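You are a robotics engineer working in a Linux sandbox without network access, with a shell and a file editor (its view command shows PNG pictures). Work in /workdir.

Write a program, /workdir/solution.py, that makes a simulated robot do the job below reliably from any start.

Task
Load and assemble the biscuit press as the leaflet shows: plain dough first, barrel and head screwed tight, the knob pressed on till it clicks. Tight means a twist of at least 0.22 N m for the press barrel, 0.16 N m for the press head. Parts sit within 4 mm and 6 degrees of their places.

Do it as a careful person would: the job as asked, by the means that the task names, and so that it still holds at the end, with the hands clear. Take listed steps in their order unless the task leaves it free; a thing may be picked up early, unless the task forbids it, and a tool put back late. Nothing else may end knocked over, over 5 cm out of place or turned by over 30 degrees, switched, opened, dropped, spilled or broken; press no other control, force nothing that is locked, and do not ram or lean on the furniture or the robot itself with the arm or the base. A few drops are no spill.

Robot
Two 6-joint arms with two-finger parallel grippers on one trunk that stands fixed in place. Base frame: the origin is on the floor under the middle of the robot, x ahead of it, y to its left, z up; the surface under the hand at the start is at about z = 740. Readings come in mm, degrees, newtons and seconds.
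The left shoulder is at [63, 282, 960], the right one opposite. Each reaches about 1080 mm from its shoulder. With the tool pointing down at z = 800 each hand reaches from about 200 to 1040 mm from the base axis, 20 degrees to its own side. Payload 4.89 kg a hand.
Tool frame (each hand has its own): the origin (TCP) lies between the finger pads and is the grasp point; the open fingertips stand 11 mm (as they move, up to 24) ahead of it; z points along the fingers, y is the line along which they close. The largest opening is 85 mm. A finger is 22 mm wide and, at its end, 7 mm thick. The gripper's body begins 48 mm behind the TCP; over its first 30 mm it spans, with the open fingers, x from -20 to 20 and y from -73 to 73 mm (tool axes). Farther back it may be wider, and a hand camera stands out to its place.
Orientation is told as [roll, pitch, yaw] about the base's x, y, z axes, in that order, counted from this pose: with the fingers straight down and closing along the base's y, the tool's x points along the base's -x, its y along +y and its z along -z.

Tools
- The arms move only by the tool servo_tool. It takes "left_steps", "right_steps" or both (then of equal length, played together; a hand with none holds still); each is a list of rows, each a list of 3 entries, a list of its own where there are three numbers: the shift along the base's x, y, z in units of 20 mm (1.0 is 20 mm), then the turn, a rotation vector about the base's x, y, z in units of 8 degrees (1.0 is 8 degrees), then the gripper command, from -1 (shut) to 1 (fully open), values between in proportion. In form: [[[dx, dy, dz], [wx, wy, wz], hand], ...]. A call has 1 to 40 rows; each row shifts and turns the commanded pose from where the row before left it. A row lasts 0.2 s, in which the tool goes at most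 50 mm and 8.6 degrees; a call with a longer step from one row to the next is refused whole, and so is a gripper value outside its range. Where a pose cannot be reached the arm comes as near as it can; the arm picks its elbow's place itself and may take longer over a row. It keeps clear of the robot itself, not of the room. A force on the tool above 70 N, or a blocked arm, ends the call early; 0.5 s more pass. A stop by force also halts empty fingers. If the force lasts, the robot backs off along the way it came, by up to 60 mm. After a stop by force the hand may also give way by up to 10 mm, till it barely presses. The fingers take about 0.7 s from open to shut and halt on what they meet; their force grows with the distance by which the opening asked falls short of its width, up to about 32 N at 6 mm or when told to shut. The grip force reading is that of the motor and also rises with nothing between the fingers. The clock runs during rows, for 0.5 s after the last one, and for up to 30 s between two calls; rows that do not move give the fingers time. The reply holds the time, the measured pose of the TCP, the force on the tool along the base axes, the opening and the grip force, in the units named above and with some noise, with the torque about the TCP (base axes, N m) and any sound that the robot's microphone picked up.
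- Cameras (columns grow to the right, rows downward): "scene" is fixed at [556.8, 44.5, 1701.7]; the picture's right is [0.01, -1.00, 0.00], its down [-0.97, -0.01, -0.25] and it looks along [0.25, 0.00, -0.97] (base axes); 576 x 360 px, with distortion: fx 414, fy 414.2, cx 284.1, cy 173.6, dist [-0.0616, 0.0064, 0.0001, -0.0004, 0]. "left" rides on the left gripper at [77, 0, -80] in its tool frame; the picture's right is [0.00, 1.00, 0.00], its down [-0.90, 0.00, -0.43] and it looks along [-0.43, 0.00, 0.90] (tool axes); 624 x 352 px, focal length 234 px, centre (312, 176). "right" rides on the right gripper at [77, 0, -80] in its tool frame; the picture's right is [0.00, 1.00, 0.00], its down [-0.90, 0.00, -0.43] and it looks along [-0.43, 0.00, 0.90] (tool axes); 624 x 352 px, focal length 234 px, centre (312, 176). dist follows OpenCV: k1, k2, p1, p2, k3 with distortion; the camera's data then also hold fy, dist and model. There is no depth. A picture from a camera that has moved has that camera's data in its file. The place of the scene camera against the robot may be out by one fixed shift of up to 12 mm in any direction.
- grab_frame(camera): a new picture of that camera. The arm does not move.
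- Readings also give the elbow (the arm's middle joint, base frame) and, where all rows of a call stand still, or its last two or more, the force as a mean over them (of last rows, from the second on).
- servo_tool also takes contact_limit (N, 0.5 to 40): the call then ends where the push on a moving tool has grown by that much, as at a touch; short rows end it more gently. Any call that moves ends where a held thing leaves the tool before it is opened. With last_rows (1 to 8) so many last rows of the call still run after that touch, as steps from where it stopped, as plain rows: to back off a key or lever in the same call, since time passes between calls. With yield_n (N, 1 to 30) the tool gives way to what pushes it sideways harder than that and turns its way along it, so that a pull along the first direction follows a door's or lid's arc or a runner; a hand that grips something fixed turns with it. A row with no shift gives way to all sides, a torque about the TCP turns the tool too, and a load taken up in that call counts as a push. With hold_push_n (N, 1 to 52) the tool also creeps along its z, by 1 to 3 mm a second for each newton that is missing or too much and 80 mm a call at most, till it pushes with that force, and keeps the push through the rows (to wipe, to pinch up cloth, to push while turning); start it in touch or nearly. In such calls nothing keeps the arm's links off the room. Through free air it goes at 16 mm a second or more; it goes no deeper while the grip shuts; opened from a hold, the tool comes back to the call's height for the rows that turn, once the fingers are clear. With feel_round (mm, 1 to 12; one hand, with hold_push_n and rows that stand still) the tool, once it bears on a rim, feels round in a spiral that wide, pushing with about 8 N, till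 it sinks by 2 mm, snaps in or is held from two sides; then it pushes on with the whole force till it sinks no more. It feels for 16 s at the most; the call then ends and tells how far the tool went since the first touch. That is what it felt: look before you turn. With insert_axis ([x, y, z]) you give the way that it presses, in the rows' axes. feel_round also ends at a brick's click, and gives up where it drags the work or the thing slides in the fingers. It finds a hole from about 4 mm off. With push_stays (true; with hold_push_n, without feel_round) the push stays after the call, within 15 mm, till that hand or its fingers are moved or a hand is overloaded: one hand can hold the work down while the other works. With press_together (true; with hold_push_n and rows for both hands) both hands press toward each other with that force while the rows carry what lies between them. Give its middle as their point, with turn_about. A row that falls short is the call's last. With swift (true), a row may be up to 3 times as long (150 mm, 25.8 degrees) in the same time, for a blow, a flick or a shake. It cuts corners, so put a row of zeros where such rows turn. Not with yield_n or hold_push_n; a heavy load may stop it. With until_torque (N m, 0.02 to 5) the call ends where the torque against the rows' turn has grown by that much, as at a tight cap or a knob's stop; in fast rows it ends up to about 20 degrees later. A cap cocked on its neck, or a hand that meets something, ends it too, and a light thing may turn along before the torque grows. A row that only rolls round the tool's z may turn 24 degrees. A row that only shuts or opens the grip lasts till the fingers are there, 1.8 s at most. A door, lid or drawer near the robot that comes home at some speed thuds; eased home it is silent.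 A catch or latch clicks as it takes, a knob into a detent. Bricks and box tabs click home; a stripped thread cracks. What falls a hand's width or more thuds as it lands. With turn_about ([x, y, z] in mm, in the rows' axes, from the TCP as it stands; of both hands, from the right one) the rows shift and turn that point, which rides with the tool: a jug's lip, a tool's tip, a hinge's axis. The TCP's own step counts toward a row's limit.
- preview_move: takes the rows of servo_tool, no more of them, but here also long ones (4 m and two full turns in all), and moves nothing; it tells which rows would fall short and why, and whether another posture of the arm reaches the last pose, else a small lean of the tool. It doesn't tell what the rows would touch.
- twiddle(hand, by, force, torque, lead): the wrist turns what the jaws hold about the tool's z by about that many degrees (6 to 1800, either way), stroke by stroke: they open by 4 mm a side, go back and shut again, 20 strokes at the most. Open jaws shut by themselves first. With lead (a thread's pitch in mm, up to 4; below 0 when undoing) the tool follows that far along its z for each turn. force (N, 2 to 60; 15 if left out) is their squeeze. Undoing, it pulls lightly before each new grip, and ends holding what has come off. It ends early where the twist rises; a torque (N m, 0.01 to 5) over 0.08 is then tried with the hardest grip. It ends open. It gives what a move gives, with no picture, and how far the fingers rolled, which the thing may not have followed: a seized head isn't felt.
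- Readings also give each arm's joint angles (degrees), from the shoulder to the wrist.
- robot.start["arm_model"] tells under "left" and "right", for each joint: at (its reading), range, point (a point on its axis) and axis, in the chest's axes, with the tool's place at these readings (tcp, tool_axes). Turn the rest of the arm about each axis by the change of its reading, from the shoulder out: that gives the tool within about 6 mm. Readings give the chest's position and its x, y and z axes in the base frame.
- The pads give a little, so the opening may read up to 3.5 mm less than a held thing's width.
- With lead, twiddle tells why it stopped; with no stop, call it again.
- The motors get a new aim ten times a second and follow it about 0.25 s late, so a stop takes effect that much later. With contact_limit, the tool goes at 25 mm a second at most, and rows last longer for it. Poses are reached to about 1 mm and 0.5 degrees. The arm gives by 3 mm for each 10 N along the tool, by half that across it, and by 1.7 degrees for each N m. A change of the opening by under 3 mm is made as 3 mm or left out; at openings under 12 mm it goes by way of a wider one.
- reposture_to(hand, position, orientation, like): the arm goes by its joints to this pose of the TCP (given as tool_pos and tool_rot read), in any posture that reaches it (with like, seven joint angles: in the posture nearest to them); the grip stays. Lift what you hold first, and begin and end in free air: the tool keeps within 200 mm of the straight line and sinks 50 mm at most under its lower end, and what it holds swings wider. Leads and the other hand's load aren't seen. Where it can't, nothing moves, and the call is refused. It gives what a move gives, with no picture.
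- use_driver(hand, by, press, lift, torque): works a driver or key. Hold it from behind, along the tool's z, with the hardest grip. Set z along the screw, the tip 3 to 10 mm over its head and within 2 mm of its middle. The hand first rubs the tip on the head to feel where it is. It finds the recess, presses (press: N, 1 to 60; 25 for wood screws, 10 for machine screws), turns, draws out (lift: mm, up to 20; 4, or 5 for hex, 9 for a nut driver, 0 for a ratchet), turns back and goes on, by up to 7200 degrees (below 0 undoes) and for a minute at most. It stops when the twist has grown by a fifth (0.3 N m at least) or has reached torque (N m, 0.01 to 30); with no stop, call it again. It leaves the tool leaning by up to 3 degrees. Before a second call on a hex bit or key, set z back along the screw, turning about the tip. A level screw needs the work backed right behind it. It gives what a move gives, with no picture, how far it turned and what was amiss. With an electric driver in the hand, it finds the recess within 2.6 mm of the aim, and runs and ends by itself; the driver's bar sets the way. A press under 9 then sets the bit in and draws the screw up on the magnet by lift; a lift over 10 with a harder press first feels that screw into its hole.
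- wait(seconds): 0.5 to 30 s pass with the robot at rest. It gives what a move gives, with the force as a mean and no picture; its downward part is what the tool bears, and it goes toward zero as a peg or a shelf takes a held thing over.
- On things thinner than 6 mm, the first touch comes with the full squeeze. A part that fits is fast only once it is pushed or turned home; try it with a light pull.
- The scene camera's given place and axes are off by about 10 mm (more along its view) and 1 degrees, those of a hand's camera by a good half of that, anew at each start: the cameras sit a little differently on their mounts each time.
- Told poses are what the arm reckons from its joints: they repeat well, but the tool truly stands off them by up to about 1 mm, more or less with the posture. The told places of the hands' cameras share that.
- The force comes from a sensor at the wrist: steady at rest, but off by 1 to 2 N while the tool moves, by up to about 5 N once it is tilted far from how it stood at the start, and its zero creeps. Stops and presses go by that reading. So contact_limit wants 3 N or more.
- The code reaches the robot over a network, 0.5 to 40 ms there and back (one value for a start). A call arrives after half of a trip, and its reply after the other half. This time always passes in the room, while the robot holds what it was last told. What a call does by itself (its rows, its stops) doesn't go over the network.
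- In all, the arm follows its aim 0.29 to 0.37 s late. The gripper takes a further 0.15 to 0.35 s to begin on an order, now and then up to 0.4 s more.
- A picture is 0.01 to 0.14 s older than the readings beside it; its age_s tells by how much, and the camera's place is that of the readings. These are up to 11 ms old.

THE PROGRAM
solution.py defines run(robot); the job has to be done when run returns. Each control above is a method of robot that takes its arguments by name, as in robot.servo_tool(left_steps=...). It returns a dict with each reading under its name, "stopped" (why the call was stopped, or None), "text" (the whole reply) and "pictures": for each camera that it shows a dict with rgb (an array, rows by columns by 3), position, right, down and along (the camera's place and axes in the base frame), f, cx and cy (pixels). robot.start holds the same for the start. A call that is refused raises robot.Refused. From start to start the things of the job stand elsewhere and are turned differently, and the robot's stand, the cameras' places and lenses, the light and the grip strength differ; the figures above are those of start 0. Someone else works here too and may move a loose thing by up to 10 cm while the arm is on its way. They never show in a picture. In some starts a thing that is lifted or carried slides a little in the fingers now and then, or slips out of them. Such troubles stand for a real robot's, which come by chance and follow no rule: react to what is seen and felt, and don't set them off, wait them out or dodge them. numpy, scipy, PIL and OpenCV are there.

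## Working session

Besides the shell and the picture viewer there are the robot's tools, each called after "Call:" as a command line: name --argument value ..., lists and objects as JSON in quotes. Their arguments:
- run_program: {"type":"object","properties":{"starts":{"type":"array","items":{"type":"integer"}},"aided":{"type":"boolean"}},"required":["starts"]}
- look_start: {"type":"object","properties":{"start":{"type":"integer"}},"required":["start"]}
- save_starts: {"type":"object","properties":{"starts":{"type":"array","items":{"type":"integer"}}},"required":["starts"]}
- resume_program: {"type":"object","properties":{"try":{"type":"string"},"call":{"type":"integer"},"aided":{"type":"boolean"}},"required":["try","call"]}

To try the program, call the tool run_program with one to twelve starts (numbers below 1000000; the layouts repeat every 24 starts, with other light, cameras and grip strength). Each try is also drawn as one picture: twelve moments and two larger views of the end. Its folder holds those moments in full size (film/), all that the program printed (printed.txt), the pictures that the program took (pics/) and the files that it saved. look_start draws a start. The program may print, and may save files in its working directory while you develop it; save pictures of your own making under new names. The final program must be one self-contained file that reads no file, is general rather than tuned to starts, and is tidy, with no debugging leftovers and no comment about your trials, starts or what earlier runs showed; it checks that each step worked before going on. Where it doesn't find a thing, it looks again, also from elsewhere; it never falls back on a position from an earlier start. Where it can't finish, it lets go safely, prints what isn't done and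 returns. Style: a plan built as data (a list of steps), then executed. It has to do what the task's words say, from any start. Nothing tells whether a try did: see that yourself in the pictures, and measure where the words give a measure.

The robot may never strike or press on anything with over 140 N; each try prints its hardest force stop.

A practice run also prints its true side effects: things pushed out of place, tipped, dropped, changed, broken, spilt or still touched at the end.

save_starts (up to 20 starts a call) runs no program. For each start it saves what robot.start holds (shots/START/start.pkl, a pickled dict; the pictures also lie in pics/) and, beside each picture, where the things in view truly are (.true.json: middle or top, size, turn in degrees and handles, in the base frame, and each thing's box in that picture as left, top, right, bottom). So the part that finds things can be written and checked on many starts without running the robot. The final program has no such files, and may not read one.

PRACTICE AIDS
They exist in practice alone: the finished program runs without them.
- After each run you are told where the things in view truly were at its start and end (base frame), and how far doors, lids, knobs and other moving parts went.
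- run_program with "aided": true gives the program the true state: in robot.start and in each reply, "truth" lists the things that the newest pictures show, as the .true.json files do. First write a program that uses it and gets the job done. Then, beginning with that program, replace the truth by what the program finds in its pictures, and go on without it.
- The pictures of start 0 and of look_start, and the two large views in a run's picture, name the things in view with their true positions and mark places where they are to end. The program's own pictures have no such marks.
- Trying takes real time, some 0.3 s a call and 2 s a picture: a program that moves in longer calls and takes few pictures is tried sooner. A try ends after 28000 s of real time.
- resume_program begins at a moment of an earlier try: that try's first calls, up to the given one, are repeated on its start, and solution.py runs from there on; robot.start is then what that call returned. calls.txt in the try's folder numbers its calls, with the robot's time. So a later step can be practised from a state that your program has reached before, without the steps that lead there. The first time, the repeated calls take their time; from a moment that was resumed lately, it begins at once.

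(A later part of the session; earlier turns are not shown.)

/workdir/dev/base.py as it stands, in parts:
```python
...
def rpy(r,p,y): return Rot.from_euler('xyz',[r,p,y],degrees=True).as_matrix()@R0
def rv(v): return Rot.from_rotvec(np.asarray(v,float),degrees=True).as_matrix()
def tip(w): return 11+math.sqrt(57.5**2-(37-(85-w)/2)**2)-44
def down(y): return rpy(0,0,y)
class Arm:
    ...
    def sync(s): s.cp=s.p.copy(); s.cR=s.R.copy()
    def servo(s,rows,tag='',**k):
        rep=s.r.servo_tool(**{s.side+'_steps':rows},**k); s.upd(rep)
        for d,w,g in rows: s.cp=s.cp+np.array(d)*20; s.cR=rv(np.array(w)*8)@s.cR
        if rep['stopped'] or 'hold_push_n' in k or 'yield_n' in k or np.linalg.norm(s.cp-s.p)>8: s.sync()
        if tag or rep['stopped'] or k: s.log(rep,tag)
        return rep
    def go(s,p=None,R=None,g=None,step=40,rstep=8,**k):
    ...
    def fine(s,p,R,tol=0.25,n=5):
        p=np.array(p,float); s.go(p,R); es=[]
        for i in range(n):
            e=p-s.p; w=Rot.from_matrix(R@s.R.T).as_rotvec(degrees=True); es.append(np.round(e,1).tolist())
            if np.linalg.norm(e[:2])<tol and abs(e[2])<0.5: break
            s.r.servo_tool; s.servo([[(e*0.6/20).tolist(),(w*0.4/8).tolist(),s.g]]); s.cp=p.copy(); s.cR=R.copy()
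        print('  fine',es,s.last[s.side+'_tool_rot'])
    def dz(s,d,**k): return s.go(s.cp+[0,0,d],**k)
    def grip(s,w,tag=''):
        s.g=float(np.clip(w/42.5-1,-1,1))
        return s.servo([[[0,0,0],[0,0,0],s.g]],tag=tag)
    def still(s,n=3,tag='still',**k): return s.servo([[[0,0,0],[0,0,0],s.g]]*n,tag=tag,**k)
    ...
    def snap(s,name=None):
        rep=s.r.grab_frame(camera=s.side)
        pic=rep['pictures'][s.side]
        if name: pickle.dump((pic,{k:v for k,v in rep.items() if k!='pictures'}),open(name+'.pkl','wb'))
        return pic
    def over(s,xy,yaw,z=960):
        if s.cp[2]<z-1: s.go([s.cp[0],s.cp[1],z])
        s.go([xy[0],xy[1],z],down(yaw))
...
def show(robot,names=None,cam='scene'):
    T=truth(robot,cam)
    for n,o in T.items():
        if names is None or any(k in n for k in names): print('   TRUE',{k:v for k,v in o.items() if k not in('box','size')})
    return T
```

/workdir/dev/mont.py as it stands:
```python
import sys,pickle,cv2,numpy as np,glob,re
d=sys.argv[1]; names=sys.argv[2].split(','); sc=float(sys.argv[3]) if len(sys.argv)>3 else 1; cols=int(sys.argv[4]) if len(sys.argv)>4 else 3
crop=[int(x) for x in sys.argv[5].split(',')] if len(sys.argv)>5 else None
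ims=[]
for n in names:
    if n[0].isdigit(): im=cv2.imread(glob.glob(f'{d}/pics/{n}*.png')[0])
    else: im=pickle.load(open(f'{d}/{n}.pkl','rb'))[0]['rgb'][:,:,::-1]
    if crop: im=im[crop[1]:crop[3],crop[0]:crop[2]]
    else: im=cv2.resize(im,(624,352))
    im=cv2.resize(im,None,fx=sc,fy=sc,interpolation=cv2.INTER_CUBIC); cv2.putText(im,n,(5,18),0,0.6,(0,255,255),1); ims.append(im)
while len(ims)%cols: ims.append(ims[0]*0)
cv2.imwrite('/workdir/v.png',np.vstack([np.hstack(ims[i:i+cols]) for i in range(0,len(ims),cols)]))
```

```bash
cd /workdir; head -34 runs/013_start2/printed.txt | cut -c1-150; python3 dev/mont.py runs/013_start2 plain,plain2,cocoa,cocoa2,p1,p2 1.3 6 202,112,422,352; grep -n "" runs/013_start2/calls.txt | sed -n '176,215p' | cut -d: -f2 | tr '\n' ';'
```

```text
l  285.2 p [761.9, -6.6, 862.0] r [0.1, 0.4, -128.5] F [1.5, 0.1, -1.8] T [0.06, 0.29, -0.02] w 47.9 gf 41.9
   TXT stopped in row 7 (left hand): the force on the tool changed by as much as was asked; the commanded pose now lies on the row's line, as far alon
   TRUE {'name': 'biscuit press foot', 'centre': [763.0, -6.0, 765.0], 'yaw': -79.0, 'tilt': 0, 'foot_top_z': [752.0, 779.0]}
   TRUE {'name': 'press barrel', 'centre': [763.0, -6.0, 820.0], 'yaw': -163.0, 'tilt': 0, 'foot_top_z': [770.0, 870.0]}
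  fine [[0.6, -0.1, 0.6]] [-0.4, -0.2, 0.1]
r 43 298.4 p [668.6, -38.0, 792.7] r [-0.4, -0.2, 0.6] F [0.1, 0.0, 0.1] T [-0.01, 0.01, -0.01] w 43.3 gf 0.0
r plain 299.4 p [668.6, -38.0, 792.7] r [-0.4, -0.2, 0.6] F [0.1, -0.1, 0.2] T [0.0, 0.0, 0.0] w 39.1 gf 0.1
r still 300.7 p [668.6, -38.0, 792.7] r [-0.4, -0.2, 0.6] F [0.1, 0.0, 0.0] T [0.0, 0.0, 0.0] w 39.1 gf 0.0
r still 303.3 p [668.5, -38.1, 812.3] r [-0.4, -0.2, 0.6] F [0.1, -0.1, -0.4] T [0.01, 0.01, -0.01] w 39.1 gf 0.1
  fine [[0.4, 0.4, 0.3], [0.1, 0.4, -0.6]] [-0.4, -0.1, 0.1]
r  311.2 p [762.1, -7.2, 893.0] r [-0.3, -0.1, 0.1] F [0.1, 0.3, 1.0] T [-0.08, 0.01, 0.0] w 39.1 gf 0.0
   TXT stopped in row 13 (right hand): the force on the tool changed by as much as was asked; the commanded pose now lies on the row's line, as far al
r still 312.4 p [762.1, -7.2, 893.1] r [-0.4, -0.1, 0.1] F [-0.3, 0.2, 0.9] T [-0.06, -0.02, -0.01] w 39.1 gf 0.1
   TRUE {'name': 'plain dough log', 'centre': [669.0, -38.0, 769.0], 'yaw': 25.0, 'tilt': 0, 'foot_top_z': [752.0, 787.0]}
   TRUE {'name': 'press barrel', 'centre': [763.0, -6.0, 820.0], 'yaw': -163.0, 'tilt': 0, 'foot_top_z': [770.0, 870.0]}
r rel 313.4 p [762.2, -7.2, 893.0] r [-0.2, 0.3, 0.1] F [0.3, 0.2, 0.3] T [-0.03, 0.04, 0.01] w 48.3 gf 0.1
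r still 314.6 p [762.2, -7.2, 893.1] r [-0.2, 0.3, 0.1] F [0.1, 0.2, 0.2] T [-0.04, 0.01, 0.0] w 48.3 gf 0.1
   TRUE {'name': 'plain dough log', 'centre': [669.0, -38.0, 769.0], 'yaw': 25.0, 'tilt': 0, 'foot_top_z': [752.0, 787.0]}
   TRUE {'name': 'press barrel', 'centre': [763.0, -6.0, 820.0], 'yaw': -163.0, 'tilt': 0, 'foot_top_z': [770.0, 870.0]}
  fine [[0.7, -0.5, 0.0]] [0.3, 0.3, 0.1]
r 43 322.7 p [672.9, -204.0, 792.2] r [0.3, 0.3, 0.1] F [0.3, 0.1, -0.3] T [-0.01, 0.04, -0.02] w 43.3 gf 0.0
r cocoa 324.7 p [673.1, -203.8, 793.3] r [0.3, 0.2, 0.1] F [-0.3, 0.3, 2.7] T [-0.05, -0.02, -0.01] w 14.1 gf 44.4
r still 325.9 p [673.1, -203.8, 793.3] r [0.3, 0.2, 0.1] F [-0.4, 0.3, 2.8] T [-0.04, -0.04, -0.02] w 14.1 gf 44.5
r still 328.6 p [672.7, -203.6, 812.2] r [0.3, 0.3, 0.0] F [0.3, 0.4, -1.0] T [-0.08, 0.02, -0.01] w 14.1 gf 44.8
  fine [[0.5, 0.0, -0.5], [0.6, 0.5, 0.2]] [0.0, -0.1, 0.0]
r  337.2 p [762.6, -6.7, 888.3] r [0.0, -0.1, 0.0] F [0.2, 0.4, -0.3] T [-0.08, 0.03, 0.02] w 14.1 gf 44.8
r still 338.5 p [762.6, -6.7, 888.5] r [0.0, -0.1, 0.0] F [0.2, 0.4, -0.5] T [-0.08, 0.04, 0.01] w 14.1 gf 44.9
   TRUE {'name': 'cocoa dough log', 'centre': [762.0, -7.0, 865.0], 'yaw': -23.0, 'tilt': 1, 'foot_top_z': [847.0, 882.0]}
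   TRUE {'name': 'press barrel', 'centre': [763.0, -6.0, 820.0], 'yaw': -163.0, 'tilt': 0, 'foot_top_z': [770.0, 870.0]}
r rel 340.9 p [762.4, -6.9, 890.0] r [0.1, 0.1, 0.0] F [-0.1, 0.4, 3.7] T [-0.11, 0.04, 0.0] w 49.0 gf 0.1
r still 342.1 p [762.4, -6.9, 890.0] r [0.1, 0.1, 0.0] F [0.0, 0.0, 3.8] T [-0.06, 0.04, 0.01] w 49.0 gf 0.1
   TRUE {'name': 'cocoa dough log', 'centre': [763.0, -7.0, 788.0], 'yaw': -32.0, 'tilt': 0, 'foot_top_z': [770.0, 805.0]}
   TRUE {'name': 'press barrel', 'centre': [763.0, -7.0, 820.0], 'yaw': -164.0, 'tilt': 0, 'foot_top_z': [770.0, 870.0]}
  fine [[-0.6, -0.2, -0.2]] [0.2, 0.1, 0.0]
176 275.4 s servo_tool;177 276.8 s servo_tool;178 279.4 s servo_tool;179 282.4 s servo_tool;180 283.2 s servo_tool;181 285.2 s servo_tool;182 286.4 s servo_tool;183 287.6 s servo_tool;184 291.8 s servo_tool;185 291.8 s grab_frame;186 293.2 s servo_tool;187 295.0 s servo_tool;188 296.4 s servo_tool;189 297.2 s servo_tool;190 298.4 s servo_tool;191 299.4 s servo_tool;192 300.7 s servo_tool;193 302.1 s servo_tool;194 303.3 s servo_tool;195 303.3 s grab_frame;196 304.5 s servo_tool;197 305.7 s servo_tool;198 306.5 s servo_tool;199 307.3 s servo_tool;200 308.1 s servo_tool;201 311.2 s servo_tool;202 312.4 s servo_tool;203 312.4 s grab_frame;204 313.4 s servo_tool;205 314.6 s servo_tool;206 315.4 s servo_tool;207 315.4 s grab_frame;208 315.4 s grab_frame;209 316.7 s servo_tool;210 317.5 s servo_tool;211 319.3 s servo_tool;212 320.7 s servo_tool;213 321.5 s servo_tool;214 322.7 s servo_tool;215 324.7 s servo_tool;
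```

View /workdir/v.png

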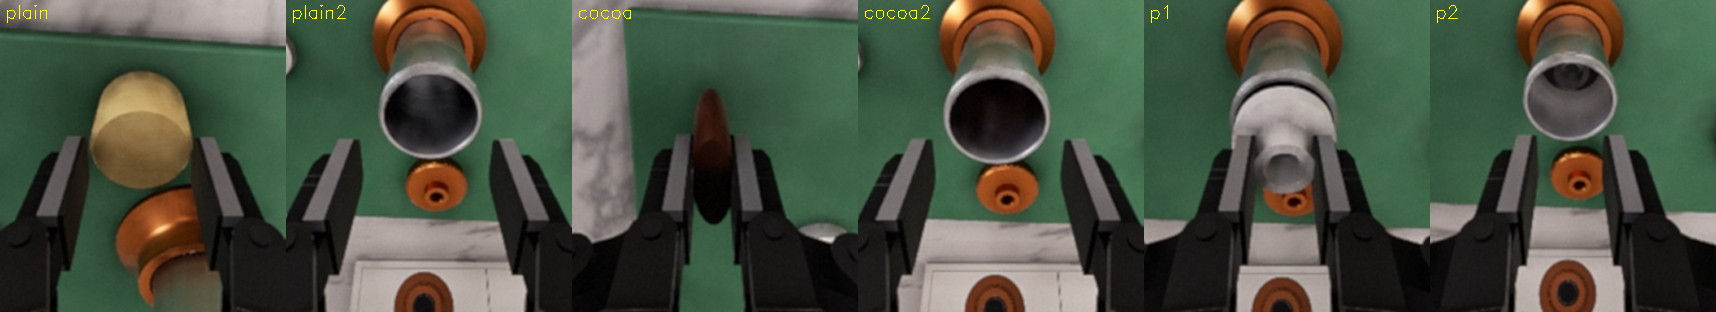

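```bash
cd /workdir; cat dev/base.py > solution.py; cat >> solution.py <<'EOF'
def run(robot):
    R=Arm(robot,'right')
    for w in (38.5,38,37,36,35,34,33):
        R.grip(w,str(w)); rep=R.still(3,tag=''); print('   gf',rep['right_grasp_force'],rep['right_gripper_width'])
        R.dz(8,step=4); rep=R.still(4,tag=''); print('   up gf',rep['right_grasp_force'],rep['right_contact_force']); show(robot,['plain'],'right'); R.snap('w%d'%w); R.dz(-8,step=4); R.grip(45)
EOF
```

```text
(no output)
```

Call:
resume_program --try "runs/013_start2" --call 190 --aided true

```text
start 2: the program ran to its end; ended at 350 s after 56 calls; force stops 0; side effects: none; picture: runs/014_start2/film.png
truly, at the start (base frame, mm): biscuit press foot middle [779.0, -33.0, 765.0], turned -21.0 degrees; star disc middle [854.0, 237.0, 793.0], turned -93.0 degrees; plain dough log middle [669.0, -38.0, 769.0], turned 25.0 degrees; cocoa dough log middle [673.0, -204.0, 769.0], turned -22.0 degrees; press piston middle [772.0, -137.0, 765.0], turned -19.0 degrees; press rod middle [851.0, 167.0, 813.0], turned -93.0 degrees; press barrel middle [768.0, 121.0, 802.0], turned -93.0 degrees; press head middle [907.0, 3.0, 765.0], turned -141.0 degrees; press knob middle [811.0, -246.0, 764.0], turned 17.0 degrees; green prep board middle [805.0, 49.0, 746.0], turned -93.0 degrees; beech holder middle [853.0, 207.0, 772.0], turned -93.0 degrees
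truly, at the end (base frame, mm): biscuit press foot middle [763.0, -6.0, 765.0], turned -79.0 degrees; plain dough log middle [669.0, -38.0, 769.0], turned 26.0 degrees; cocoa dough log middle [673.0, -204.0, 769.0], turned -22.0 degrees; press piston middle [772.0, -137.0, 765.0], turned -19.0 degrees; press rod middle [851.0, 167.0, 813.0], turned -93.0 degrees; press barrel middle [763.0, -6.0, 820.0], turned -163.0 degrees; press head middle [907.0, 3.0, 765.0], turned -141.0 degrees; press knob middle [811.0, -246.0, 764.0], turned 17.0 degrees; green prep board middle [805.0, 49.0, 746.0], turned -93.0 degrees; beech holder middle [853.0, 206.0, 772.0], turned -93.0 degrees; door lever middle [489.0, 672.0, 1021.0], turned to -0.0 degrees (shut 0.0, open 40.0)
truly, parts that move: door lever turns from 0 (shut) to 40 (open) degrees: -0 at the start, -0 to -0 on the way, -0 at the end
r 38.5 299.4 p [668.4, -38.1, 792.6] r [-0.4, -0.2, 0.6] F [0.1, 0.0, 0.3] T [0.0, 0.0, -0.01] w 38.4 gf 0.1
   gf 0.2 38.4
   up gf 0.1 [0.4, 0.1, -0.5]
   TRUE {'name': 'plain dough log', 'centre': [669.0, -38.0, 769.0], 'yaw': 25.0, 'tilt': 0, 'foot_top_z': [752.0, 787.0]}
r 38 306.5 p [668.4, -38.1, 792.7] r [-0.4, -0.2, 0.6] F [0.1, 0.3, 0.5] T [-0.05, 0.03, 0.01] w 38.4 gf 0.2
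   gf 0.0 38.4
   up gf 0.1 [0.7, 0.3, 0.0]
   TRUE {'name': 'plain dough log', 'centre': [669.0, -38.0, 769.0], 'yaw': 25.0, 'tilt': 0, 'foot_top_z': [752.0, 787.0]}
r 37 314.0 p [668.3, -38.1, 792.9] r [-0.4, -0.2, 0.6] F [0.1, 0.2, 0.5] T [-0.03, 0.02, 0.01] w 35.7 gf 1.0
   gf 0.9 35.7
   up gf 1.5 [0.1, 0.2, -1.2]
   TRUE {'name': 'plain dough log', 'centre': [668.0, -38.0, 777.0], 'yaw': 25.0, 'tilt': 0, 'foot_top_z': [759.0, 795.0]}
r 36 322.0 p [668.9, -38.2, 792.3] r [-0.4, -0.2, 0.4] F [0.2, 0.2, 0.3] T [-0.05, 0.03, 0.0] w 36.5 gf 0.0
   TXT stopped in row 1 (right hand): the held thing left the tool; the commanded pose is now the measured one
   gf 1.2 36.9
   up gf 0.0 [0.2, 0.2, -0.9]
   TRUE {'name': 'plain dough log', 'centre': [669.0, -38.0, 777.0], 'yaw': 25.0, 'tilt': 0, 'foot_top_z': [760.0, 795.0]}
r 35 329.1 p [668.8, -38.1, 792.6] r [-0.4, -0.2, 0.4] F [-0.2, 0.0, 0.2] T [-0.03, -0.03, 0.01] w 35.0 gf 0.9
   gf 0.9 35.3
   up gf 0.8 [0.6, 0.2, -1.2]
   TRUE {'name': 'plain dough log', 'centre': [669.0, -38.0, 777.0], 'yaw': 25.0, 'tilt': 0, 'foot_top_z': [760.0, 795.0]}
r 34 336.2 p [669.2, -37.8, 793.0] r [-0.4, -0.2, 0.4] F [-0.1, 0.0, 0.5] T [-0.01, -0.03, 0.0] w 34.6 gf 1.2
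   gf 1.1 34.6
   up gf 1.5 [0.0, 0.0, -0.9]
   TRUE {'name': 'plain dough log', 'centre': [669.0, -38.0, 777.0], 'yaw': 25.0, 'tilt': 0, 'foot_top_z': [759.0, 795.0]}
r 33 344.1 p [669.0, -37.9, 792.2] r [-0.4, -0.2, 0.5] F [-0.3, 0.4, 0.8] T [-0.06, 0.0, 0.0] w 36.1 gf 7.9
   TXT stopped in row 1 (right hand): the held thing left the tool; the commanded pose is now the measured one
r  345.6 p [669.0, -37.9, 792.4] r [-0.4, -0.2, 0.5] F [0.1, 0.1, 0.3] T [-0.02, 0.02, 0.0] w 33.1 gf 2.5
   TXT stopped in row 3 (right hand): the held thing left the tool; the commanded pose is now the measured one
   gf 2.5 33.1
   up gf 2.6 [-0.1, 0.3, -0.9]
   TRUE {'name': 'plain dough log', 'centre': [669.0, -38.0, 777.0], 'yaw': 26.0, 'tilt': 0, 'foot_top_z': [760.0, 795.0]}
```

```bash
cd /workdir
cat >> dev/base.py <<'EOF'
def screw(A,F,push=12,tq=0.15,n=6):
    for k in range(n):
        A.still(4,tag='',hold_push_n=push)
        rep=A.servo([[[0,0,0],[0,0,-1.0],-1]]*30,hold_push_n=push,until_torque=tq,tag='turn')
        st=rep['stopped']; z=A.p[2]; A.still(3)
        if st: return
        A.grip(74); A.sync(); y=A.last[A.side+'_tool_rot'][2]; A.go([*F,z]); A.servo([[[0,0,0],[0,0,3],A.g]]*10); A.grip(0)
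EOF
cat dev/base.py > solution.py; cat >> solution.py <<'EOF'
def run(robot):
    L=Arm(robot,'left'); R=Arm(robot,'right')
    F=[762.6,-6.7]
    for name,xy in (('plain',[669,-38]),('cocoa',[673,-204])):
        if name=='cocoa': R.grip(56); R.over(xy,0,940); R.fine([*xy,770+tip(41)],down(0),n=1); R.grip(43)
        R.grip(38); R.grip(34,name); R.still(); R.dz(20,step=5); R.still()
        R.over(F,0,930); R.fine([*F,892+tip(41)],down(0),n=2); R.dz(-26,step=2,contact_limit=3); R.dz(1); R.grip(44,'rel'); R.still(); R.dz(30); R.snap(name+'2'); show(robot,[name],'right')
    xy=[772,-137]; R.grip(36); R.over(xy,0,940); R.fine([*xy,768+tip(20)],down(0),n=1); R.grip(0,'piston'); R.over(F,0,930); R.fine([*F,892+tip(20)],down(0),n=2)
    R.dz(-40,step=2,contact_limit=3); R.still(); show(robot,['piston'],'right'); R.grip(26,'rel'); R.dz(30); R.snap('p2'); show(robot,['piston','barrel'],'right')
    R.go([600,-300,1000]); R.grip(76)
    T=rpy(0,-15,-20); z=T[:,2]; c=np.array([907,3,761.])-12*z
    L.grip(76); L.go([880,20,900],T); L.go(c+[0,0,40]); L.go(c,step=3,contact_limit=4,tag='d'); L.grip(0,'head'); L.dz(30); L.snap('h0')
    c2=c+[-130,130,0]; L.go(c2+[0,0,30]); L.go(c2-[0,0,4],step=3,contact_limit=4); L.grip(76); L.dz(60); xy=[777,133]
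    L.go([*xy,850],down(-60)); L.fine([*xy,753+tip(60)],down(-60),n=1); L.grip(0,'head'); L.grip(76); L.fine([*xy,753+tip(60)],down(30),n=1); L.grip(0,'head'); L.over(F,100,920); L.fine([*F,878+tip(60)],down(100),n=2);L.snap('h1')
    L.dz(-20,step=1.5,contact_limit=4); L.still(); show(robot,['head','barrel'],'left')
    screw(L,F); show(robot,['head','barrel','foot'],'left')
EOF
```

```text
(no output)
```

Call:
resume_program --try "runs/013_start2" --call 190 --aided true

```text
start 2: the program ran to its end; ended at 483 s after 116 calls; force stops 0; side effects: press head is still touched; picture: runs/015_start2/film.png
truly, at the start (base frame, mm): biscuit press foot middle [779.0, -33.0, 765.0], turned -21.0 degrees; star disc middle [854.0, 237.0, 793.0], turned -93.0 degrees; plain dough log middle [669.0, -38.0, 769.0], turned 25.0 degrees; cocoa dough log middle [673.0, -204.0, 769.0], turned -22.0 degrees; press piston middle [772.0, -137.0, 765.0], turned -19.0 degrees; press rod middle [851.0, 167.0, 813.0], turned -93.0 degrees; press barrel middle [768.0, 121.0, 802.0], turned -93.0 degrees; press head middle [907.0, 3.0, 765.0], turned -141.0 degrees; press knob middle [811.0, -246.0, 764.0], turned 17.0 degrees; green prep board middle [805.0, 49.0, 746.0], turned -93.0 degrees; beech holder middle [853.0, 207.0, 772.0], turned -93.0 degrees
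truly, at the end (base frame, mm): biscuit press foot middle [763.0, -6.0, 765.0], turned -75.0 degrees; press rod middle [854.0, 167.0, 813.0], turned -90.0 degrees; press barrel middle [763.0, -6.0, 820.0], turned -159.0 degrees; press head middle [763.0, -6.0, 874.0], turned -53.0 degrees; press knob middle [811.0, -246.0, 764.0], turned 17.0 degrees; green prep board middle [805.0, 49.0, 746.0], turned -93.0 degrees; beech holder middle [855.0, 207.0, 772.0], turned -91.0 degrees; biscuit press leaflet middle [1143.0, 116.0, 873.0], turned -91.0 degrees
truly, parts that move: door lever turns from 0 (shut) to 40 (open) degrees: -0 at the start, -0 to -0 on the way, -0 at the end
 892.7] r [0.0, 0.0, 99.8] F [0.3, 0.5, 0.3] T [-0.04, 0.07, -0.02] w 58.9 gf 43.3
   TRUE {'name': 'press barrel', 'centre': [762.0, -7.0, 820.0], 'yaw': -162.0, 'tilt': 0, 'foot_top_z': [770.0, 870.0]}
   TRUE {'name': 'press head', 'centre': [762.0, -7.0, 881.0], 'yaw': -69.0, 'tilt': 0, 'foot_top_z': [868.0, 894.0]}
l  411.0 p [762.5, -6.5, 892.7] r [0.0, 0.1, 99.8] F [-1.3, 1.3, 11.1] T [0.02, 0.23, -0.02] w 58.9 gf 43.8
l turn 417.6 p [762.3, -6.8, 891.0] r [0.1, -0.1, -139.9] F [-2.1, -1.2, 11.8] T [0.05, 0.19, 0.01] w 58.9 gf 43.6
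l still 418.8 p [762.3, -6.8, 891.0] r [0.1, -0.1, -139.9] F [-2.0, -1.4, 11.7] T [0.08, 0.18, 0.02] w 58.9 gf 42.9
l  427.5 p [762.7, -6.2, 885.2] r [0.0, 0.1, 100.0] F [-1.0, 1.3, 11.9] T [0.02, 0.27, -0.02] w 59.7 gf 44.0
l turn 434.5 p [762.4, -7.1, 883.5] r [0.1, 0.0, -139.9] F [-1.4, -1.2, 11.4] T [0.09, 0.27, 0.0] w 59.7 gf 44.6
l still 435.7 p [762.4, -7.1, 883.5] r [0.1, 0.0, -139.9] F [-1.5, -1.4, 11.2] T [0.1, 0.25, -0.01] w 59.7 gf 43.9
l  444.4 p [763.3, -5.8, 877.1] r [0.0, 0.0, 100.1] F [-1.4, 1.0, 11.7] T [0.05, 0.21, -0.04] w 59.7 gf 44.7
l turn 452.2 p [762.5, -7.0, 875.6] r [0.1, 0.0, -139.7] F [-1.7, -1.5, 11.3] T [0.16, 0.26, 0.02] w 59.7 gf 44.5
l still 453.4 p [762.5, -7.0, 875.6] r [0.1, 0.0, -139.7] F [-1.6, -1.5, 11.4] T [0.16, 0.28, 0.0] w 59.7 gf 44.8
l  461.9 p [763.0, -5.3, 869.5] r [-0.1, 0.0, 100.0] F [-2.2, 0.8, 12.6] T [0.1, 0.12, -0.01] w 58.9 gf 44.8
l turn 468.5 p [762.3, -6.9, 867.6] r [0.0, -0.1, -139.8] F [-2.9, -3.7, 11.9] T [0.18, 0.17, 0.02] w 58.9 gf 44.6
l still 469.7 p [762.3, -6.9, 867.6] r [0.0, -0.1, -139.8] F [-2.7, -3.7, 11.8] T [0.16, 0.17, 0.01] w 58.9 gf 44.5
l  478.3 p [763.4, -5.3, 862.2] r [0.0, 0.1, 100.1] F [-2.3, 2.0, 11.9] T [-0.08, 0.15, -0.03] w 59.7 gf 44.9
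l turn 481.8 p [764.4, -6.2, 861.3] r [-0.1, -0.3, -5.0] F [-0.2, -0.1, 2.5] T [-0.03, -0.07, -0.12] w 59.7 gf 44.3
   TXT stopped in row 15 (left hand): the torque grew by the amount asked; the commanded pose is now the measured one
l still 483.0 p [764.4, -6.2, 861.3] r [-0.1, -0.3, -4.9] F [-0.7, -0.8, 0.9] T [0.01, -0.03, -0.07] w 59.7 gf 45.1
   TRUE {'name': 'biscuit press foot', 'centre': [763.0, -6.0, 765.0], 'yaw': -75.0, 'tilt': 0, 'foot_top_z': [752.0, 779.0]}
   TRUE {'name': 'press barrel', 'centre': [763.0, -6.0, 820.0], 'yaw': -159.0, 'tilt': 0, 'foot_top_z': [770.0, 870.0]}
   TRUE {'name': 'press head', 'centre': [763.0, -6.0, 874.0], 'yaw': -53.0, 'tilt': 0, 'foot_top_z': [861.0, 887.0]}
```

```bash
cd /workdir; grep -E "TRUE|plain|cocoa" runs/015_start2/printed.txt | head -9| cut -c1-150; tail -1 runs/015_start2/calls.txt
cat dev/base.py > solution.py; cat >> solution.py <<'EOF'
def run(robot):
    L=Arm(robot,'left'); R=Arm(robot,'right')
    F=[763,-6.2]
    L.grip(80); L.sync(); L.dz(80); L.snap('h2'); L.grip(30); L.over([854,167],-90,930); L.snap('r0'); L.fine([854,167,843+tip(10)],down(-90),n=1); L.grip(0,'rod'); L.dz(45,step=10); L.still(); L.over(F,-60,1010); L.snap('r1')
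    L.fine([*F,893+85+tip(10)],down(-60),n=2); L.snap('r2'); show(robot,['rod','head'],'left')
    L.dz(-60,step=2,contact_limit=4); L.still(); show(robot,['rod','head'],'left')
    for f in (8,15,24):
        L.still(8,hold_push_n=f); show(robot,['rod'],'left')
    L.dz(8); L.still(); L.dz(4,step=1); L.still(); show(robot,['rod','foot'],'left')
    L.grip(30); L.sync(); L.dz(60); L.snap('r3'); L.go([650,300,1050],down(0)); show(robot,['rod','foot'])
    xy=[811,-246]; R.grip(52); R.over(xy,0,900); R.go([*xy,830]); R.snap('k0'); R.fine([*xy,758+tip(36)],down(0),n=1); R.grip(0,'knob'); R.dz(30); R.snap('k1'); R.over(F,0,1020); R.snap('k2'); show(robot,['rod','knob'],'right')
EOF
```

```text
r plain 300.9 p [668.4, -38.1, 793.0] r [-0.4, -0.2, 0.6] F [0.1, 0.2, 1.1] T [-0.02, -0.02, 0.0] w 33.8 gf 2.0
   TRUE {'name': 'plain dough log', 'centre': [763.0, -7.0, 788.0], 'yaw': 34.0, 'tilt': 0, 'foot_top_z': [770.0, 805.0]}
r cocoa 325.1 p [673.1, -203.8, 793.1] r [0.0, 0.1, -0.1] F [0.1, 0.1, 1.0] T [-0.02, 0.01, 0.0] w 33.4 gf 3.1
   TRUE {'name': 'cocoa dough log', 'centre': [762.0, -7.0, 823.0], 'yaw': -29.0, 'tilt': 0, 'foot_top_z': [805.0, 840.0]}
   TRUE {'name': 'press piston', 'centre': [763.0, -6.0, 861.0], 'yaw': -30.0, 'tilt': 0, 'foot_top_z': [848.0, 875.0]}
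   TRUE {'name': 'press piston', 'centre': [762.0, -7.0, 853.0], 'yaw': -32.0, 'tilt': 0, 'foot_top_z': [840.0, 866.0]}
   TRUE {'name': 'press barrel', 'centre': [762.0, -7.0, 820.0], 'yaw': -162.0, 'tilt': 0, 'foot_top_z': [770.0, 870.0]}
   TRUE {'name': 'press barrel', 'centre': [762.0, -7.0, 820.0], 'yaw': -162.0, 'tilt': 0, 'foot_top_z': [770.0, 870.0]}
   TRUE {'name': 'press head', 'centre': [762.0, -7.0, 881.0], 'yaw': -69.0, 'tilt': 0, 'foot_top_z': [868.0, 894.0]}
306 483.0 s grab_frame
```

Call:
resume_program --try "runs/015_start2" --call 306 --aided true

```text
start 2: the program ran to its end; ended at 532 s after 49 calls; force stops 0; side effects: press plain broken; press cocoa broken; press knob is still touched; picture: runs/016_start2/film.png
truly, at the start (base frame, mm): biscuit press foot middle [779.0, -33.0, 765.0], turned -21.0 degrees; star disc middle [854.0, 237.0, 793.0], turned -93.0 degrees; plain dough log middle [669.0, -38.0, 769.0], turned 25.0 degrees; cocoa dough log middle [673.0, -204.0, 769.0], turned -22.0 degrees; press piston middle [772.0, -137.0, 765.0], turned -19.0 degrees; press rod middle [851.0, 167.0, 813.0], turned -93.0 degrees; press barrel middle [768.0, 121.0, 802.0], turned -93.0 degrees; press head middle [907.0, 3.0, 765.0], turned -141.0 degrees; press knob middle [811.0, -246.0, 764.0], turned 17.0 degrees; green prep board middle [805.0, 49.0, 746.0], turned -93.0 degrees; beech holder middle [853.0, 207.0, 772.0], turned -93.0 degrees
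truly, at the end (base frame, mm): biscuit press foot middle [763.0, -6.0, 765.0], turned -75.0 degrees; press rod middle [764.0, -6.0, 889.0], turned -69.0 degrees; press barrel middle [763.0, -6.0, 820.0], turned -159.0 degrees; press head middle [763.0, -6.0, 874.0], turned -55.0 degrees; press knob middle [762.0, -6.0, 1003.0], turned 16.0 degrees; green prep board middle [805.0, 49.0, 746.0], turned -93.0 degrees; beech holder middle [855.0, 206.0, 772.0], turned -91.0 degrees; biscuit press leaflet middle [1143.0, 116.0, 873.0], turned -91.0 degrees
truly, parts that move: door lever turns from 0 (shut) to 40 (open) degrees: -0 at the start, -0 to -0 on the way, -0 at the end
e': [763.0, -6.0, 874.0], 'yaw': -55.0, 'tilt': 0, 'foot_top_z': [861.0, 887.0]}
l  502.2 p [762.7, -5.3, 961.4] r [0.1, -0.1, -60.3] F [0.2, -0.4, 0.6] T [0.08, 0.03, -0.01] w 9.9 gf 44.3
   TXT stopped in row 23 (left hand): the force on the tool changed by as much as was asked; the commanded pose now lies on the row's line, as far along as the tool got
l still 503.4 p [763.1, -5.4, 962.2] r [0.1, -0.1, -60.3] F [0.4, -0.5, 2.1] T [0.08, 0.07, -0.02] w 9.9 gf 44.9
   TRUE {'name': 'press rod', 'centre': [763.0, -6.0, 907.0], 'yaw': -69.0, 'tilt': 0, 'foot_top_z': [852.0, 962.0]}
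   TRUE {'name': 'press head', 'centre': [763.0, -6.0, 874.0], 'yaw': -55.0, 'tilt': 0, 'foot_top_z': [861.0, 887.0]}
l still 505.6 p [763.4, -5.2, 955.7] r [0.1, 0.0, -60.3] F [-0.6, 0.8, 5.5] T [-0.02, 0.11, -0.03] w 9.9 gf 44.6
   TRUE {'name': 'press rod', 'centre': [764.0, -6.0, 901.0], 'yaw': -69.0, 'tilt': 0, 'foot_top_z': [846.0, 956.0]}
l still 507.8 p [763.1, -5.3, 945.0] r [0.2, -0.1, -60.3] F [-0.2, 0.5, 9.4] T [0.02, 0.09, -0.01] w 9.9 gf 45.0
   TRUE {'name': 'press rod', 'centre': [764.0, -6.0, 890.0], 'yaw': -69.0, 'tilt': 0, 'foot_top_z': [835.0, 945.0]}
l still 510.1 p [763.2, -5.3, 931.1] r [0.2, -0.2, -60.3] F [-1.2, 1.0, 16.4] T [0.06, 0.18, -0.02] w 9.9 gf 45.0
   TRUE {'name': 'press rod', 'centre': [764.0, -6.0, 876.0], 'yaw': -69.0, 'tilt': 0, 'foot_top_z': [821.0, 931.0]}
l still 512.1 p [763.2, -5.1, 934.2] r [0.1, -0.1, -60.3] F [-0.3, 0.3, 6.8] T [0.0, 0.06, -0.03] w 9.9 gf 45.2
l still 514.7 p [763.3, -5.4, 936.6] r [0.1, -0.1, -60.3] F [-0.1, 0.0, 3.3] T [0.04, 0.11, -0.04] w 9.9 gf 45.1
   TRUE {'name': 'biscuit press foot', 'centre': [763.0, -6.0, 765.0], 'yaw': -75.0, 'tilt': 0, 'foot_top_z': [752.0, 779.0]}
   TRUE {'name': 'press rod', 'centre': [764.0, -6.0, 882.0], 'yaw': -69.0, 'tilt': 0, 'foot_top_z': [827.0, 937.0]}
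   TRUE {'name': 'biscuit press foot', 'centre': [763.0, -6.0, 765.0], 'yaw': -75.0, 'tilt': 0, 'foot_top_z': [752.0, 779.0]}
   TRUE {'name': 'press rod', 'centre': [764.0, -6.0, 889.0], 'yaw': -69.0, 'tilt': 0, 'foot_top_z': [834.0, 944.0]}
  fine [[0.2, 0.5, -0.4]] [0.1, 0.0, 0.0]
r knob 527.6 p [810.9, -246.5, 781.8] r [0.1, 0.0, 0.0] F [-0.5, 0.1, 2.8] T [-0.04, -0.08, -0.01] w 35.7 gf 43.9
   TRUE {'name': 'press rod', 'centre': [764.0, -6.0, 889.0], 'yaw': -69.0, 'tilt': 0, 'foot_top_z': [834.0, 944.0]}
   TRUE {'name': 'press knob', 'centre': [762.0, -6.0, 1003.0], 'yaw': 16.0, 'tilt': 0, 'foot_top_z': [991.0, 1016.0]}
```

```bash
cd /workdir
grep -n "50[0-9]\.[0-9] s" runs/016_start2/calls.txt | head -8 | cut -d: -f2 | tr '\n' ';'; python3 dev/mont.py runs/016_start2 h2,r0,r1,r2,r3,k0,k1,k2 1.5 4 162,82,462,352
```

```text
324 502.2 s servo_tool;325 503.4 s servo_tool;326 503.4 s grab_frame;327 505.6 s servo_tool;328 505.6 s grab_frame;329 507.8 s servo_tool;330 507.8 s grab_frame;
```

View /workdir/v.png

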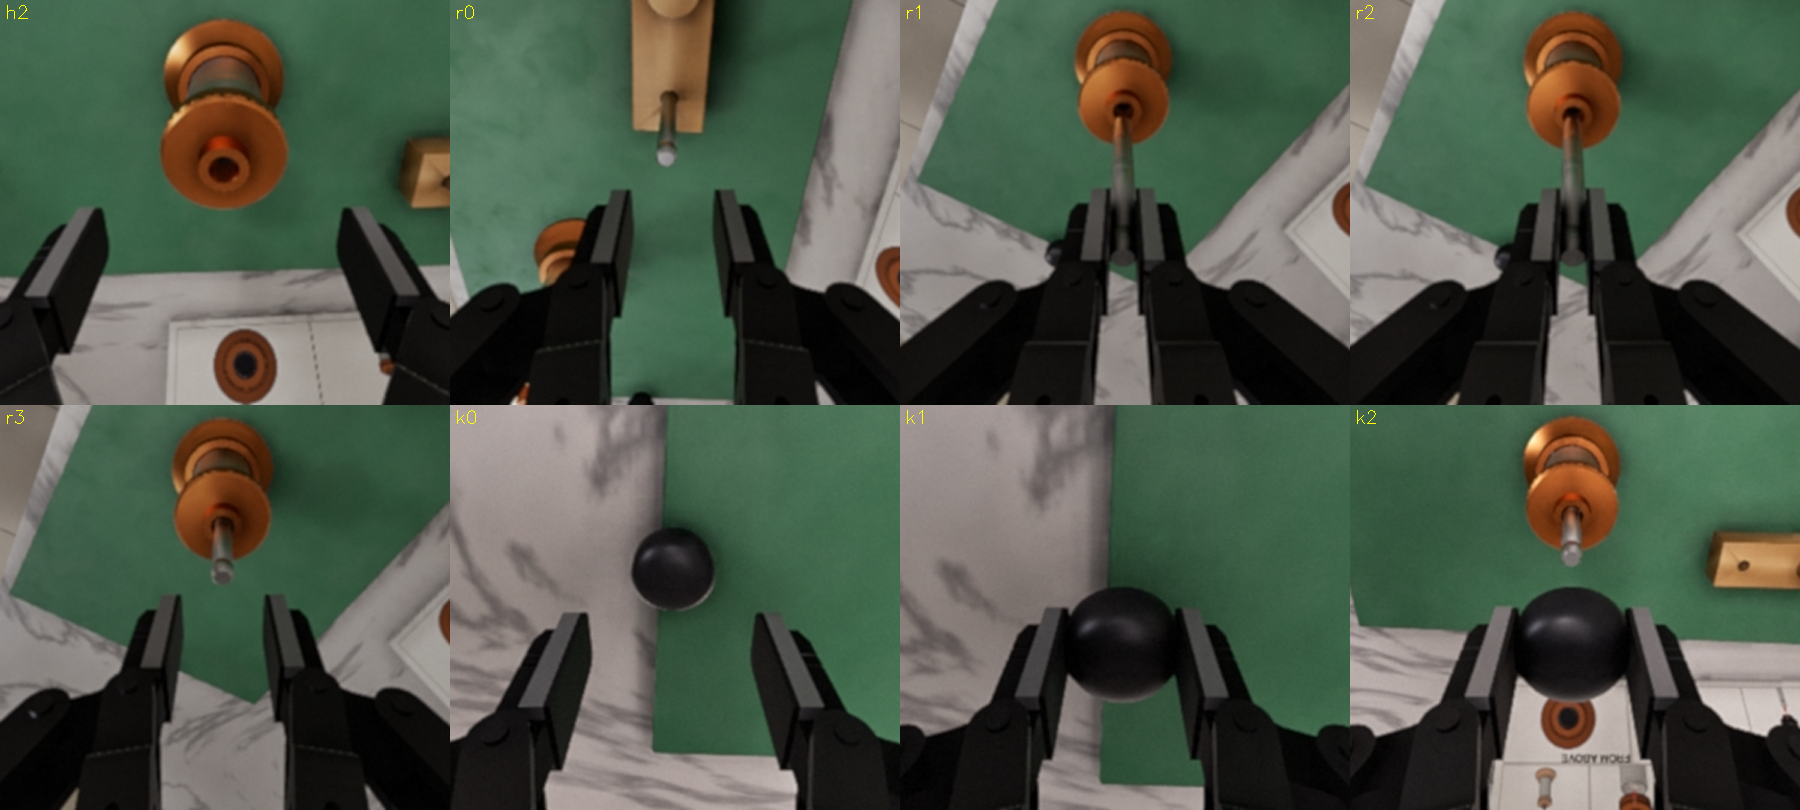

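```bash
cd /workdir; cat dev/base.py > solution.py; cat >> solution.py <<'EOF'
def run(robot):
    L=Arm(robot,'left'); R=Arm(robot,'right')
    F=[763,-6.0]
    L.grip(30); L.sync(); L.dz(50); L.go([763,200,1010],down(0)); L.go(R=down(90)); LB=rv([-80,0,0])@down(90); z=LB[:,2]
    c=np.array([*F,910])-12*z
    L.go(c-150*z+[0,0,20],LB); L.snap('s0'); L.go(c-60*z); L.snap('s1'); L.go(c,step=10,contact_limit=4); L.grip(0,'rod'); L.dz(3); L.still(); print(L.last['left_joint angles'])
    xy=[811,-246]; R.grip(52); R.over(xy,0,900); R.fine([*xy,758+tip(36)],down(0),n=1); R.grip(0,'knob'); R.dz(30); R.over([763,-150],90,1020); R.go([*F,1020]); R.fine([*F,1000],down(90),n=2); R.snap('k2'); L.snap('s2'); show(robot,['rod','knob'],'left')
    R.dz(-25,step=1.5,contact_limit=3); R.still(); show(robot,['rod','knob'],'left')
    for i in range(14):
        rep=R.dz(-1,tag='push'); print('    L',rep['left_tool_pos'],rep['left_contact_force'])
        if i%4==3: show(robot,['rod','knob'],'left')
        if rep['right_contact_force'][2]>26: break
    show(robot,['rod','knob'],'left'); L.snap('s3')
EOF
```

```text
(no output)
```

Call:
resume_program --try "runs/016_start2" --call 326 --aided true

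```text
start 2: the program ran to its end; ended at 553 s after 49 calls; force stops 0; side effects: press rod is still touched; picture: runs/017_start2/film.png
truly, at the start (base frame, mm): biscuit press foot middle [779.0, -33.0, 765.0], turned -21.0 degrees; star disc middle [854.0, 237.0, 793.0], turned -93.0 degrees; plain dough log middle [669.0, -38.0, 769.0], turned 25.0 degrees; cocoa dough log middle [673.0, -204.0, 769.0], turned -22.0 degrees; press piston middle [772.0, -137.0, 765.0], turned -19.0 degrees; press rod middle [851.0, 167.0, 813.0], turned -93.0 degrees; press barrel middle [768.0, 121.0, 802.0], turned -93.0 degrees; press head middle [907.0, 3.0, 765.0], turned -141.0 degrees; press knob middle [811.0, -246.0, 764.0], turned 17.0 degrees; green prep board middle [805.0, 49.0, 746.0], turned -93.0 degrees; beech holder middle [853.0, 207.0, 772.0], turned -93.0 degrees
truly, at the end (base frame, mm): biscuit press foot middle [762.0, -6.0, 765.0], turned -75.0 degrees; press rod middle [763.0, -6.0, 906.0], turned -68.0 degrees; press barrel middle [762.0, -6.0, 820.0], turned -159.0 degrees; press head middle [762.0, -6.0, 874.0], turned -55.0 degrees; press knob middle [754.0, -162.0, 769.0], turned 67.0 degrees; green prep board middle [805.0, 49.0, 746.0], turned -93.0 degrees; beech holder middle [855.0, 206.0, 772.0], turned -91.0 degrees; biscuit press leaflet middle [1143.0, 116.0, 873.0], turned -91.0 degrees
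ess rod', 'centre': [763.0, -6.0, 908.0], 'yaw': -68.0, 'tilt': 0, 'foot_top_z': [853.0, 963.0]}
   TRUE {'name': 'press knob', 'centre': [754.0, -162.0, 769.0], 'yaw': 67.0, 'tilt': 61, 'foot_top_z': [742.0, 795.0]}
r push 546.1 p [763.3, -6.1, 986.8] r [0.2, -0.4, 90.0] F [-1.3, -0.5, 7.7] T [-0.01, -0.05, 0.03] w 0.0 gf 34.8
    L [762.9, 7.2, 911.8] [1.1, -1.5, -8.0]
r push 546.9 p [763.3, -6.1, 986.9] r [0.2, -0.4, 89.9] F [-1.1, -0.5, 7.8] T [-0.02, 0.0, -0.01] w 0.0 gf 35.0
    L [762.9, 7.1, 911.9] [1.2, -1.5, -8.2]
r push 547.7 p [763.4, -6.2, 986.5] r [0.2, -0.4, 90.0] F [-1.5, -0.8, 9.9] T [-0.01, 0.01, 0.06] w 0.0 gf 35.2
    L [763.1, 7.2, 911.4] [1.5, -1.4, -9.9]
r push 548.5 p [763.4, -6.2, 986.1] r [0.1, -0.4, 90.0] F [-1.4, -0.9, 11.2] T [-0.02, 0.06, -0.06] w 0.0 gf 34.6
    L [763.1, 7.2, 911.1] [2.0, -0.9, -11.2]
   TRUE {'name': 'press rod', 'centre': [763.0, -6.0, 907.0], 'yaw': -68.0, 'tilt': 0, 'foot_top_z': [852.0, 962.0]}
   TRUE {'name': 'press knob', 'centre': [754.0, -162.0, 769.0], 'yaw': 67.0, 'tilt': 61, 'foot_top_z': [742.0, 795.0]}
r push 549.3 p [763.2, -6.2, 986.1] r [0.1, -0.4, 89.9] F [-1.1, -1.1, 13.8] T [0.0, 0.06, 0.0] w 0.0 gf 34.8
    L [763.0, 7.1, 911.0] [1.1, -0.9, -12.7]
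r push 550.1 p [763.3, -6.3, 986.0] r [0.1, -0.5, 89.9] F [-1.3, -1.1, 13.8] T [0.01, 0.07, -0.03] w 0.0 gf 34.7
    L [763.0, 7.1, 911.0] [1.8, -0.7, -12.4]
r push 551.0 p [762.6, -6.2, 985.3] r [0.0, -0.5, 89.9] F [0.0, -1.2, 16.0] T [-0.03, 0.05, 0.0] w 0.0 gf 35.1
    L [763.0, 7.2, 910.4] [0.6, -0.7, -15.2]
r push 551.8 p [762.9, -6.3, 985.1] r [0.0, -0.5, 89.9] F [-1.2, -1.2, 17.5] T [-0.01, 0.04, -0.04] w 0.0 gf 34.3
    L [763.1, 7.2, 910.2] [1.4, -1.1, -17.0]
   TRUE {'name': 'press rod', 'centre': [763.0, -6.0, 906.0], 'yaw': -68.0, 'tilt': 1, 'foot_top_z': [851.0, 962.0]}
   TRUE {'name': 'press knob', 'centre': [754.0, -162.0, 769.0], 'yaw': 67.0, 'tilt': 61, 'foot_top_z': [742.0, 795.0]}
r push 552.6 p [762.6, -6.3, 984.8] r [-0.1, -0.5, 89.9] F [-0.3, -1.7, 19.3] T [0.0, -0.01, -0.06] w 0.0 gf 35.2
    L [763.0, 7.2, 909.9] [0.2, -1.0, -18.2]
r push 553.4 p [762.9, -6.3, 984.8] r [0.0, -0.5, 89.9] F [-1.2, -1.3, 19.7] T [0.0, 0.07, -0.04] w 0.0 gf 34.6
    L [763.2, 7.1, 909.9] [1.2, -1.3, -19.0]
   TRUE {'name': 'press rod', 'centre': [763.0, -6.0, 906.0], 'yaw': -68.0, 'tilt': 1, 'foot_top_z': [851.0, 961.0]}
   TRUE {'name': 'press knob', 'centre': [754.0, -162.0, 769.0], 'yaw': 67.0, 'tilt': 61, 'foot_top_z': [742.0, 795.0]}
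```

```bash
cd /workdir; head -16 runs/017_start2/printed.txt | cut -c1-170; sed -n '327,350p' runs/017_start2/calls.txt | tr '\n' ';'; python3 dev/mont.py runs/017_start2 s0,s1,k2,s2 1.4 2
```

```text
l  517.8 p [761.9, 6.4, 910.9] r [0.9, 80.2, 91.1] F [0.1, -2.4, 0.5] T [0.18, 0.04, -0.04] w 29.6 gf 0.1
l rod 519.2 p [762.1, 6.5, 911.0] r [0.6, 80.2, 90.8] F [1.0, -1.9, 0.6] T [0.2, 0.03, -0.07] w 9.5 gf 44.4
l still 521.2 p [762.0, 6.6, 914.0] r [0.8, 80.2, 91.0] F [0.8, -2.0, 0.2] T [0.23, 0.04, -0.12] w 9.5 gf 44.8
[3.3, 54.6, 0.0, 82.0, 156.0, 10.4, 109.9]
  fine [[0.2, 0.1, -0.6]] [0.1, 0.0, 0.0]
r knob 528.7 p [810.9, -246.2, 781.5] r [0.1, 0.0, 0.0] F [-0.2, -0.3, 2.5] T [0.03, -0.01, -0.02] w 35.7 gf 44.9
r  535.7 p [763.2, -7.0, 1019.6] r [-0.1, 0.3, 89.9] F [-0.4, -0.3, -0.6] T [0.06, -0.05, -0.01] w 0.0 gf 32.3
   TXT heard: thud
   TXT stopped in row 4 (right hand): the held thing left the tool; the commanded pose is now the measured one
  fine [[0.4, -0.5, -0.6], [-0.6, -0.1, 0.5]] [0.3, -0.4, 89.9]
   TRUE {'name': 'press rod', 'centre': [763.0, -6.0, 911.0], 'yaw': -68.0, 'tilt': 0, 'foot_top_z': [856.0, 966.0]}
   TRUE {'name': 'press knob', 'centre': [754.0, -162.0, 769.0], 'yaw': 67.0, 'tilt': 61, 'foot_top_z': [742.0, 795.0]}
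r  540.8 p [762.6, -6.0, 988.3] r [0.3, -0.4, 89.9] F [-0.2, -0.1, 0.7] T [0.02, -0.01, 0.0] w 0.0 gf 32.3
   TXT stopped in row 11 (right hand): the force on the tool changed by as much as was asked; the commanded pose now lies on the row's line, as far along as the tool got
r still 542.0 p [762.7, -6.0, 988.2] r [0.3, -0.4, 89.9] F [0.1, -0.1, 0.3] T [0.02, 0.0, 0.0] w 0.0 gf 31.9
   TRUE {'name': 'press rod', 'centre': [763.0, -6.0, 910.0], 'yaw': -68.0, 'tilt': 0, 'foot_top_z': [855.0, 965.0]}
327 504.6 s servo_tool;328 505.6 s servo_tool;329 507.9 s servo_tool;330 510.9 s servo_tool;331 513.6 s servo_tool;332 513.6 s grab_frame;333 514.8 s servo_tool;334 514.8 s grab_frame;335 517.8 s servo_tool;336 519.2 s servo_tool;337 520.0 s servo_tool;338 521.2 s servo_tool;339 522.5 s servo_tool;340 524.7 s servo_tool;341 525.9 s servo_tool;342 526.7 s servo_tool;343 528.7 s servo_tool;344 529.5 s servo_tool;345 531.3 s servo_tool;346 534.3 s servo_tool;347 535.7 s servo_tool;348 536.5 s servo_tool;349 537.3 s servo_tool;350 538.1 s servo_tool;
```

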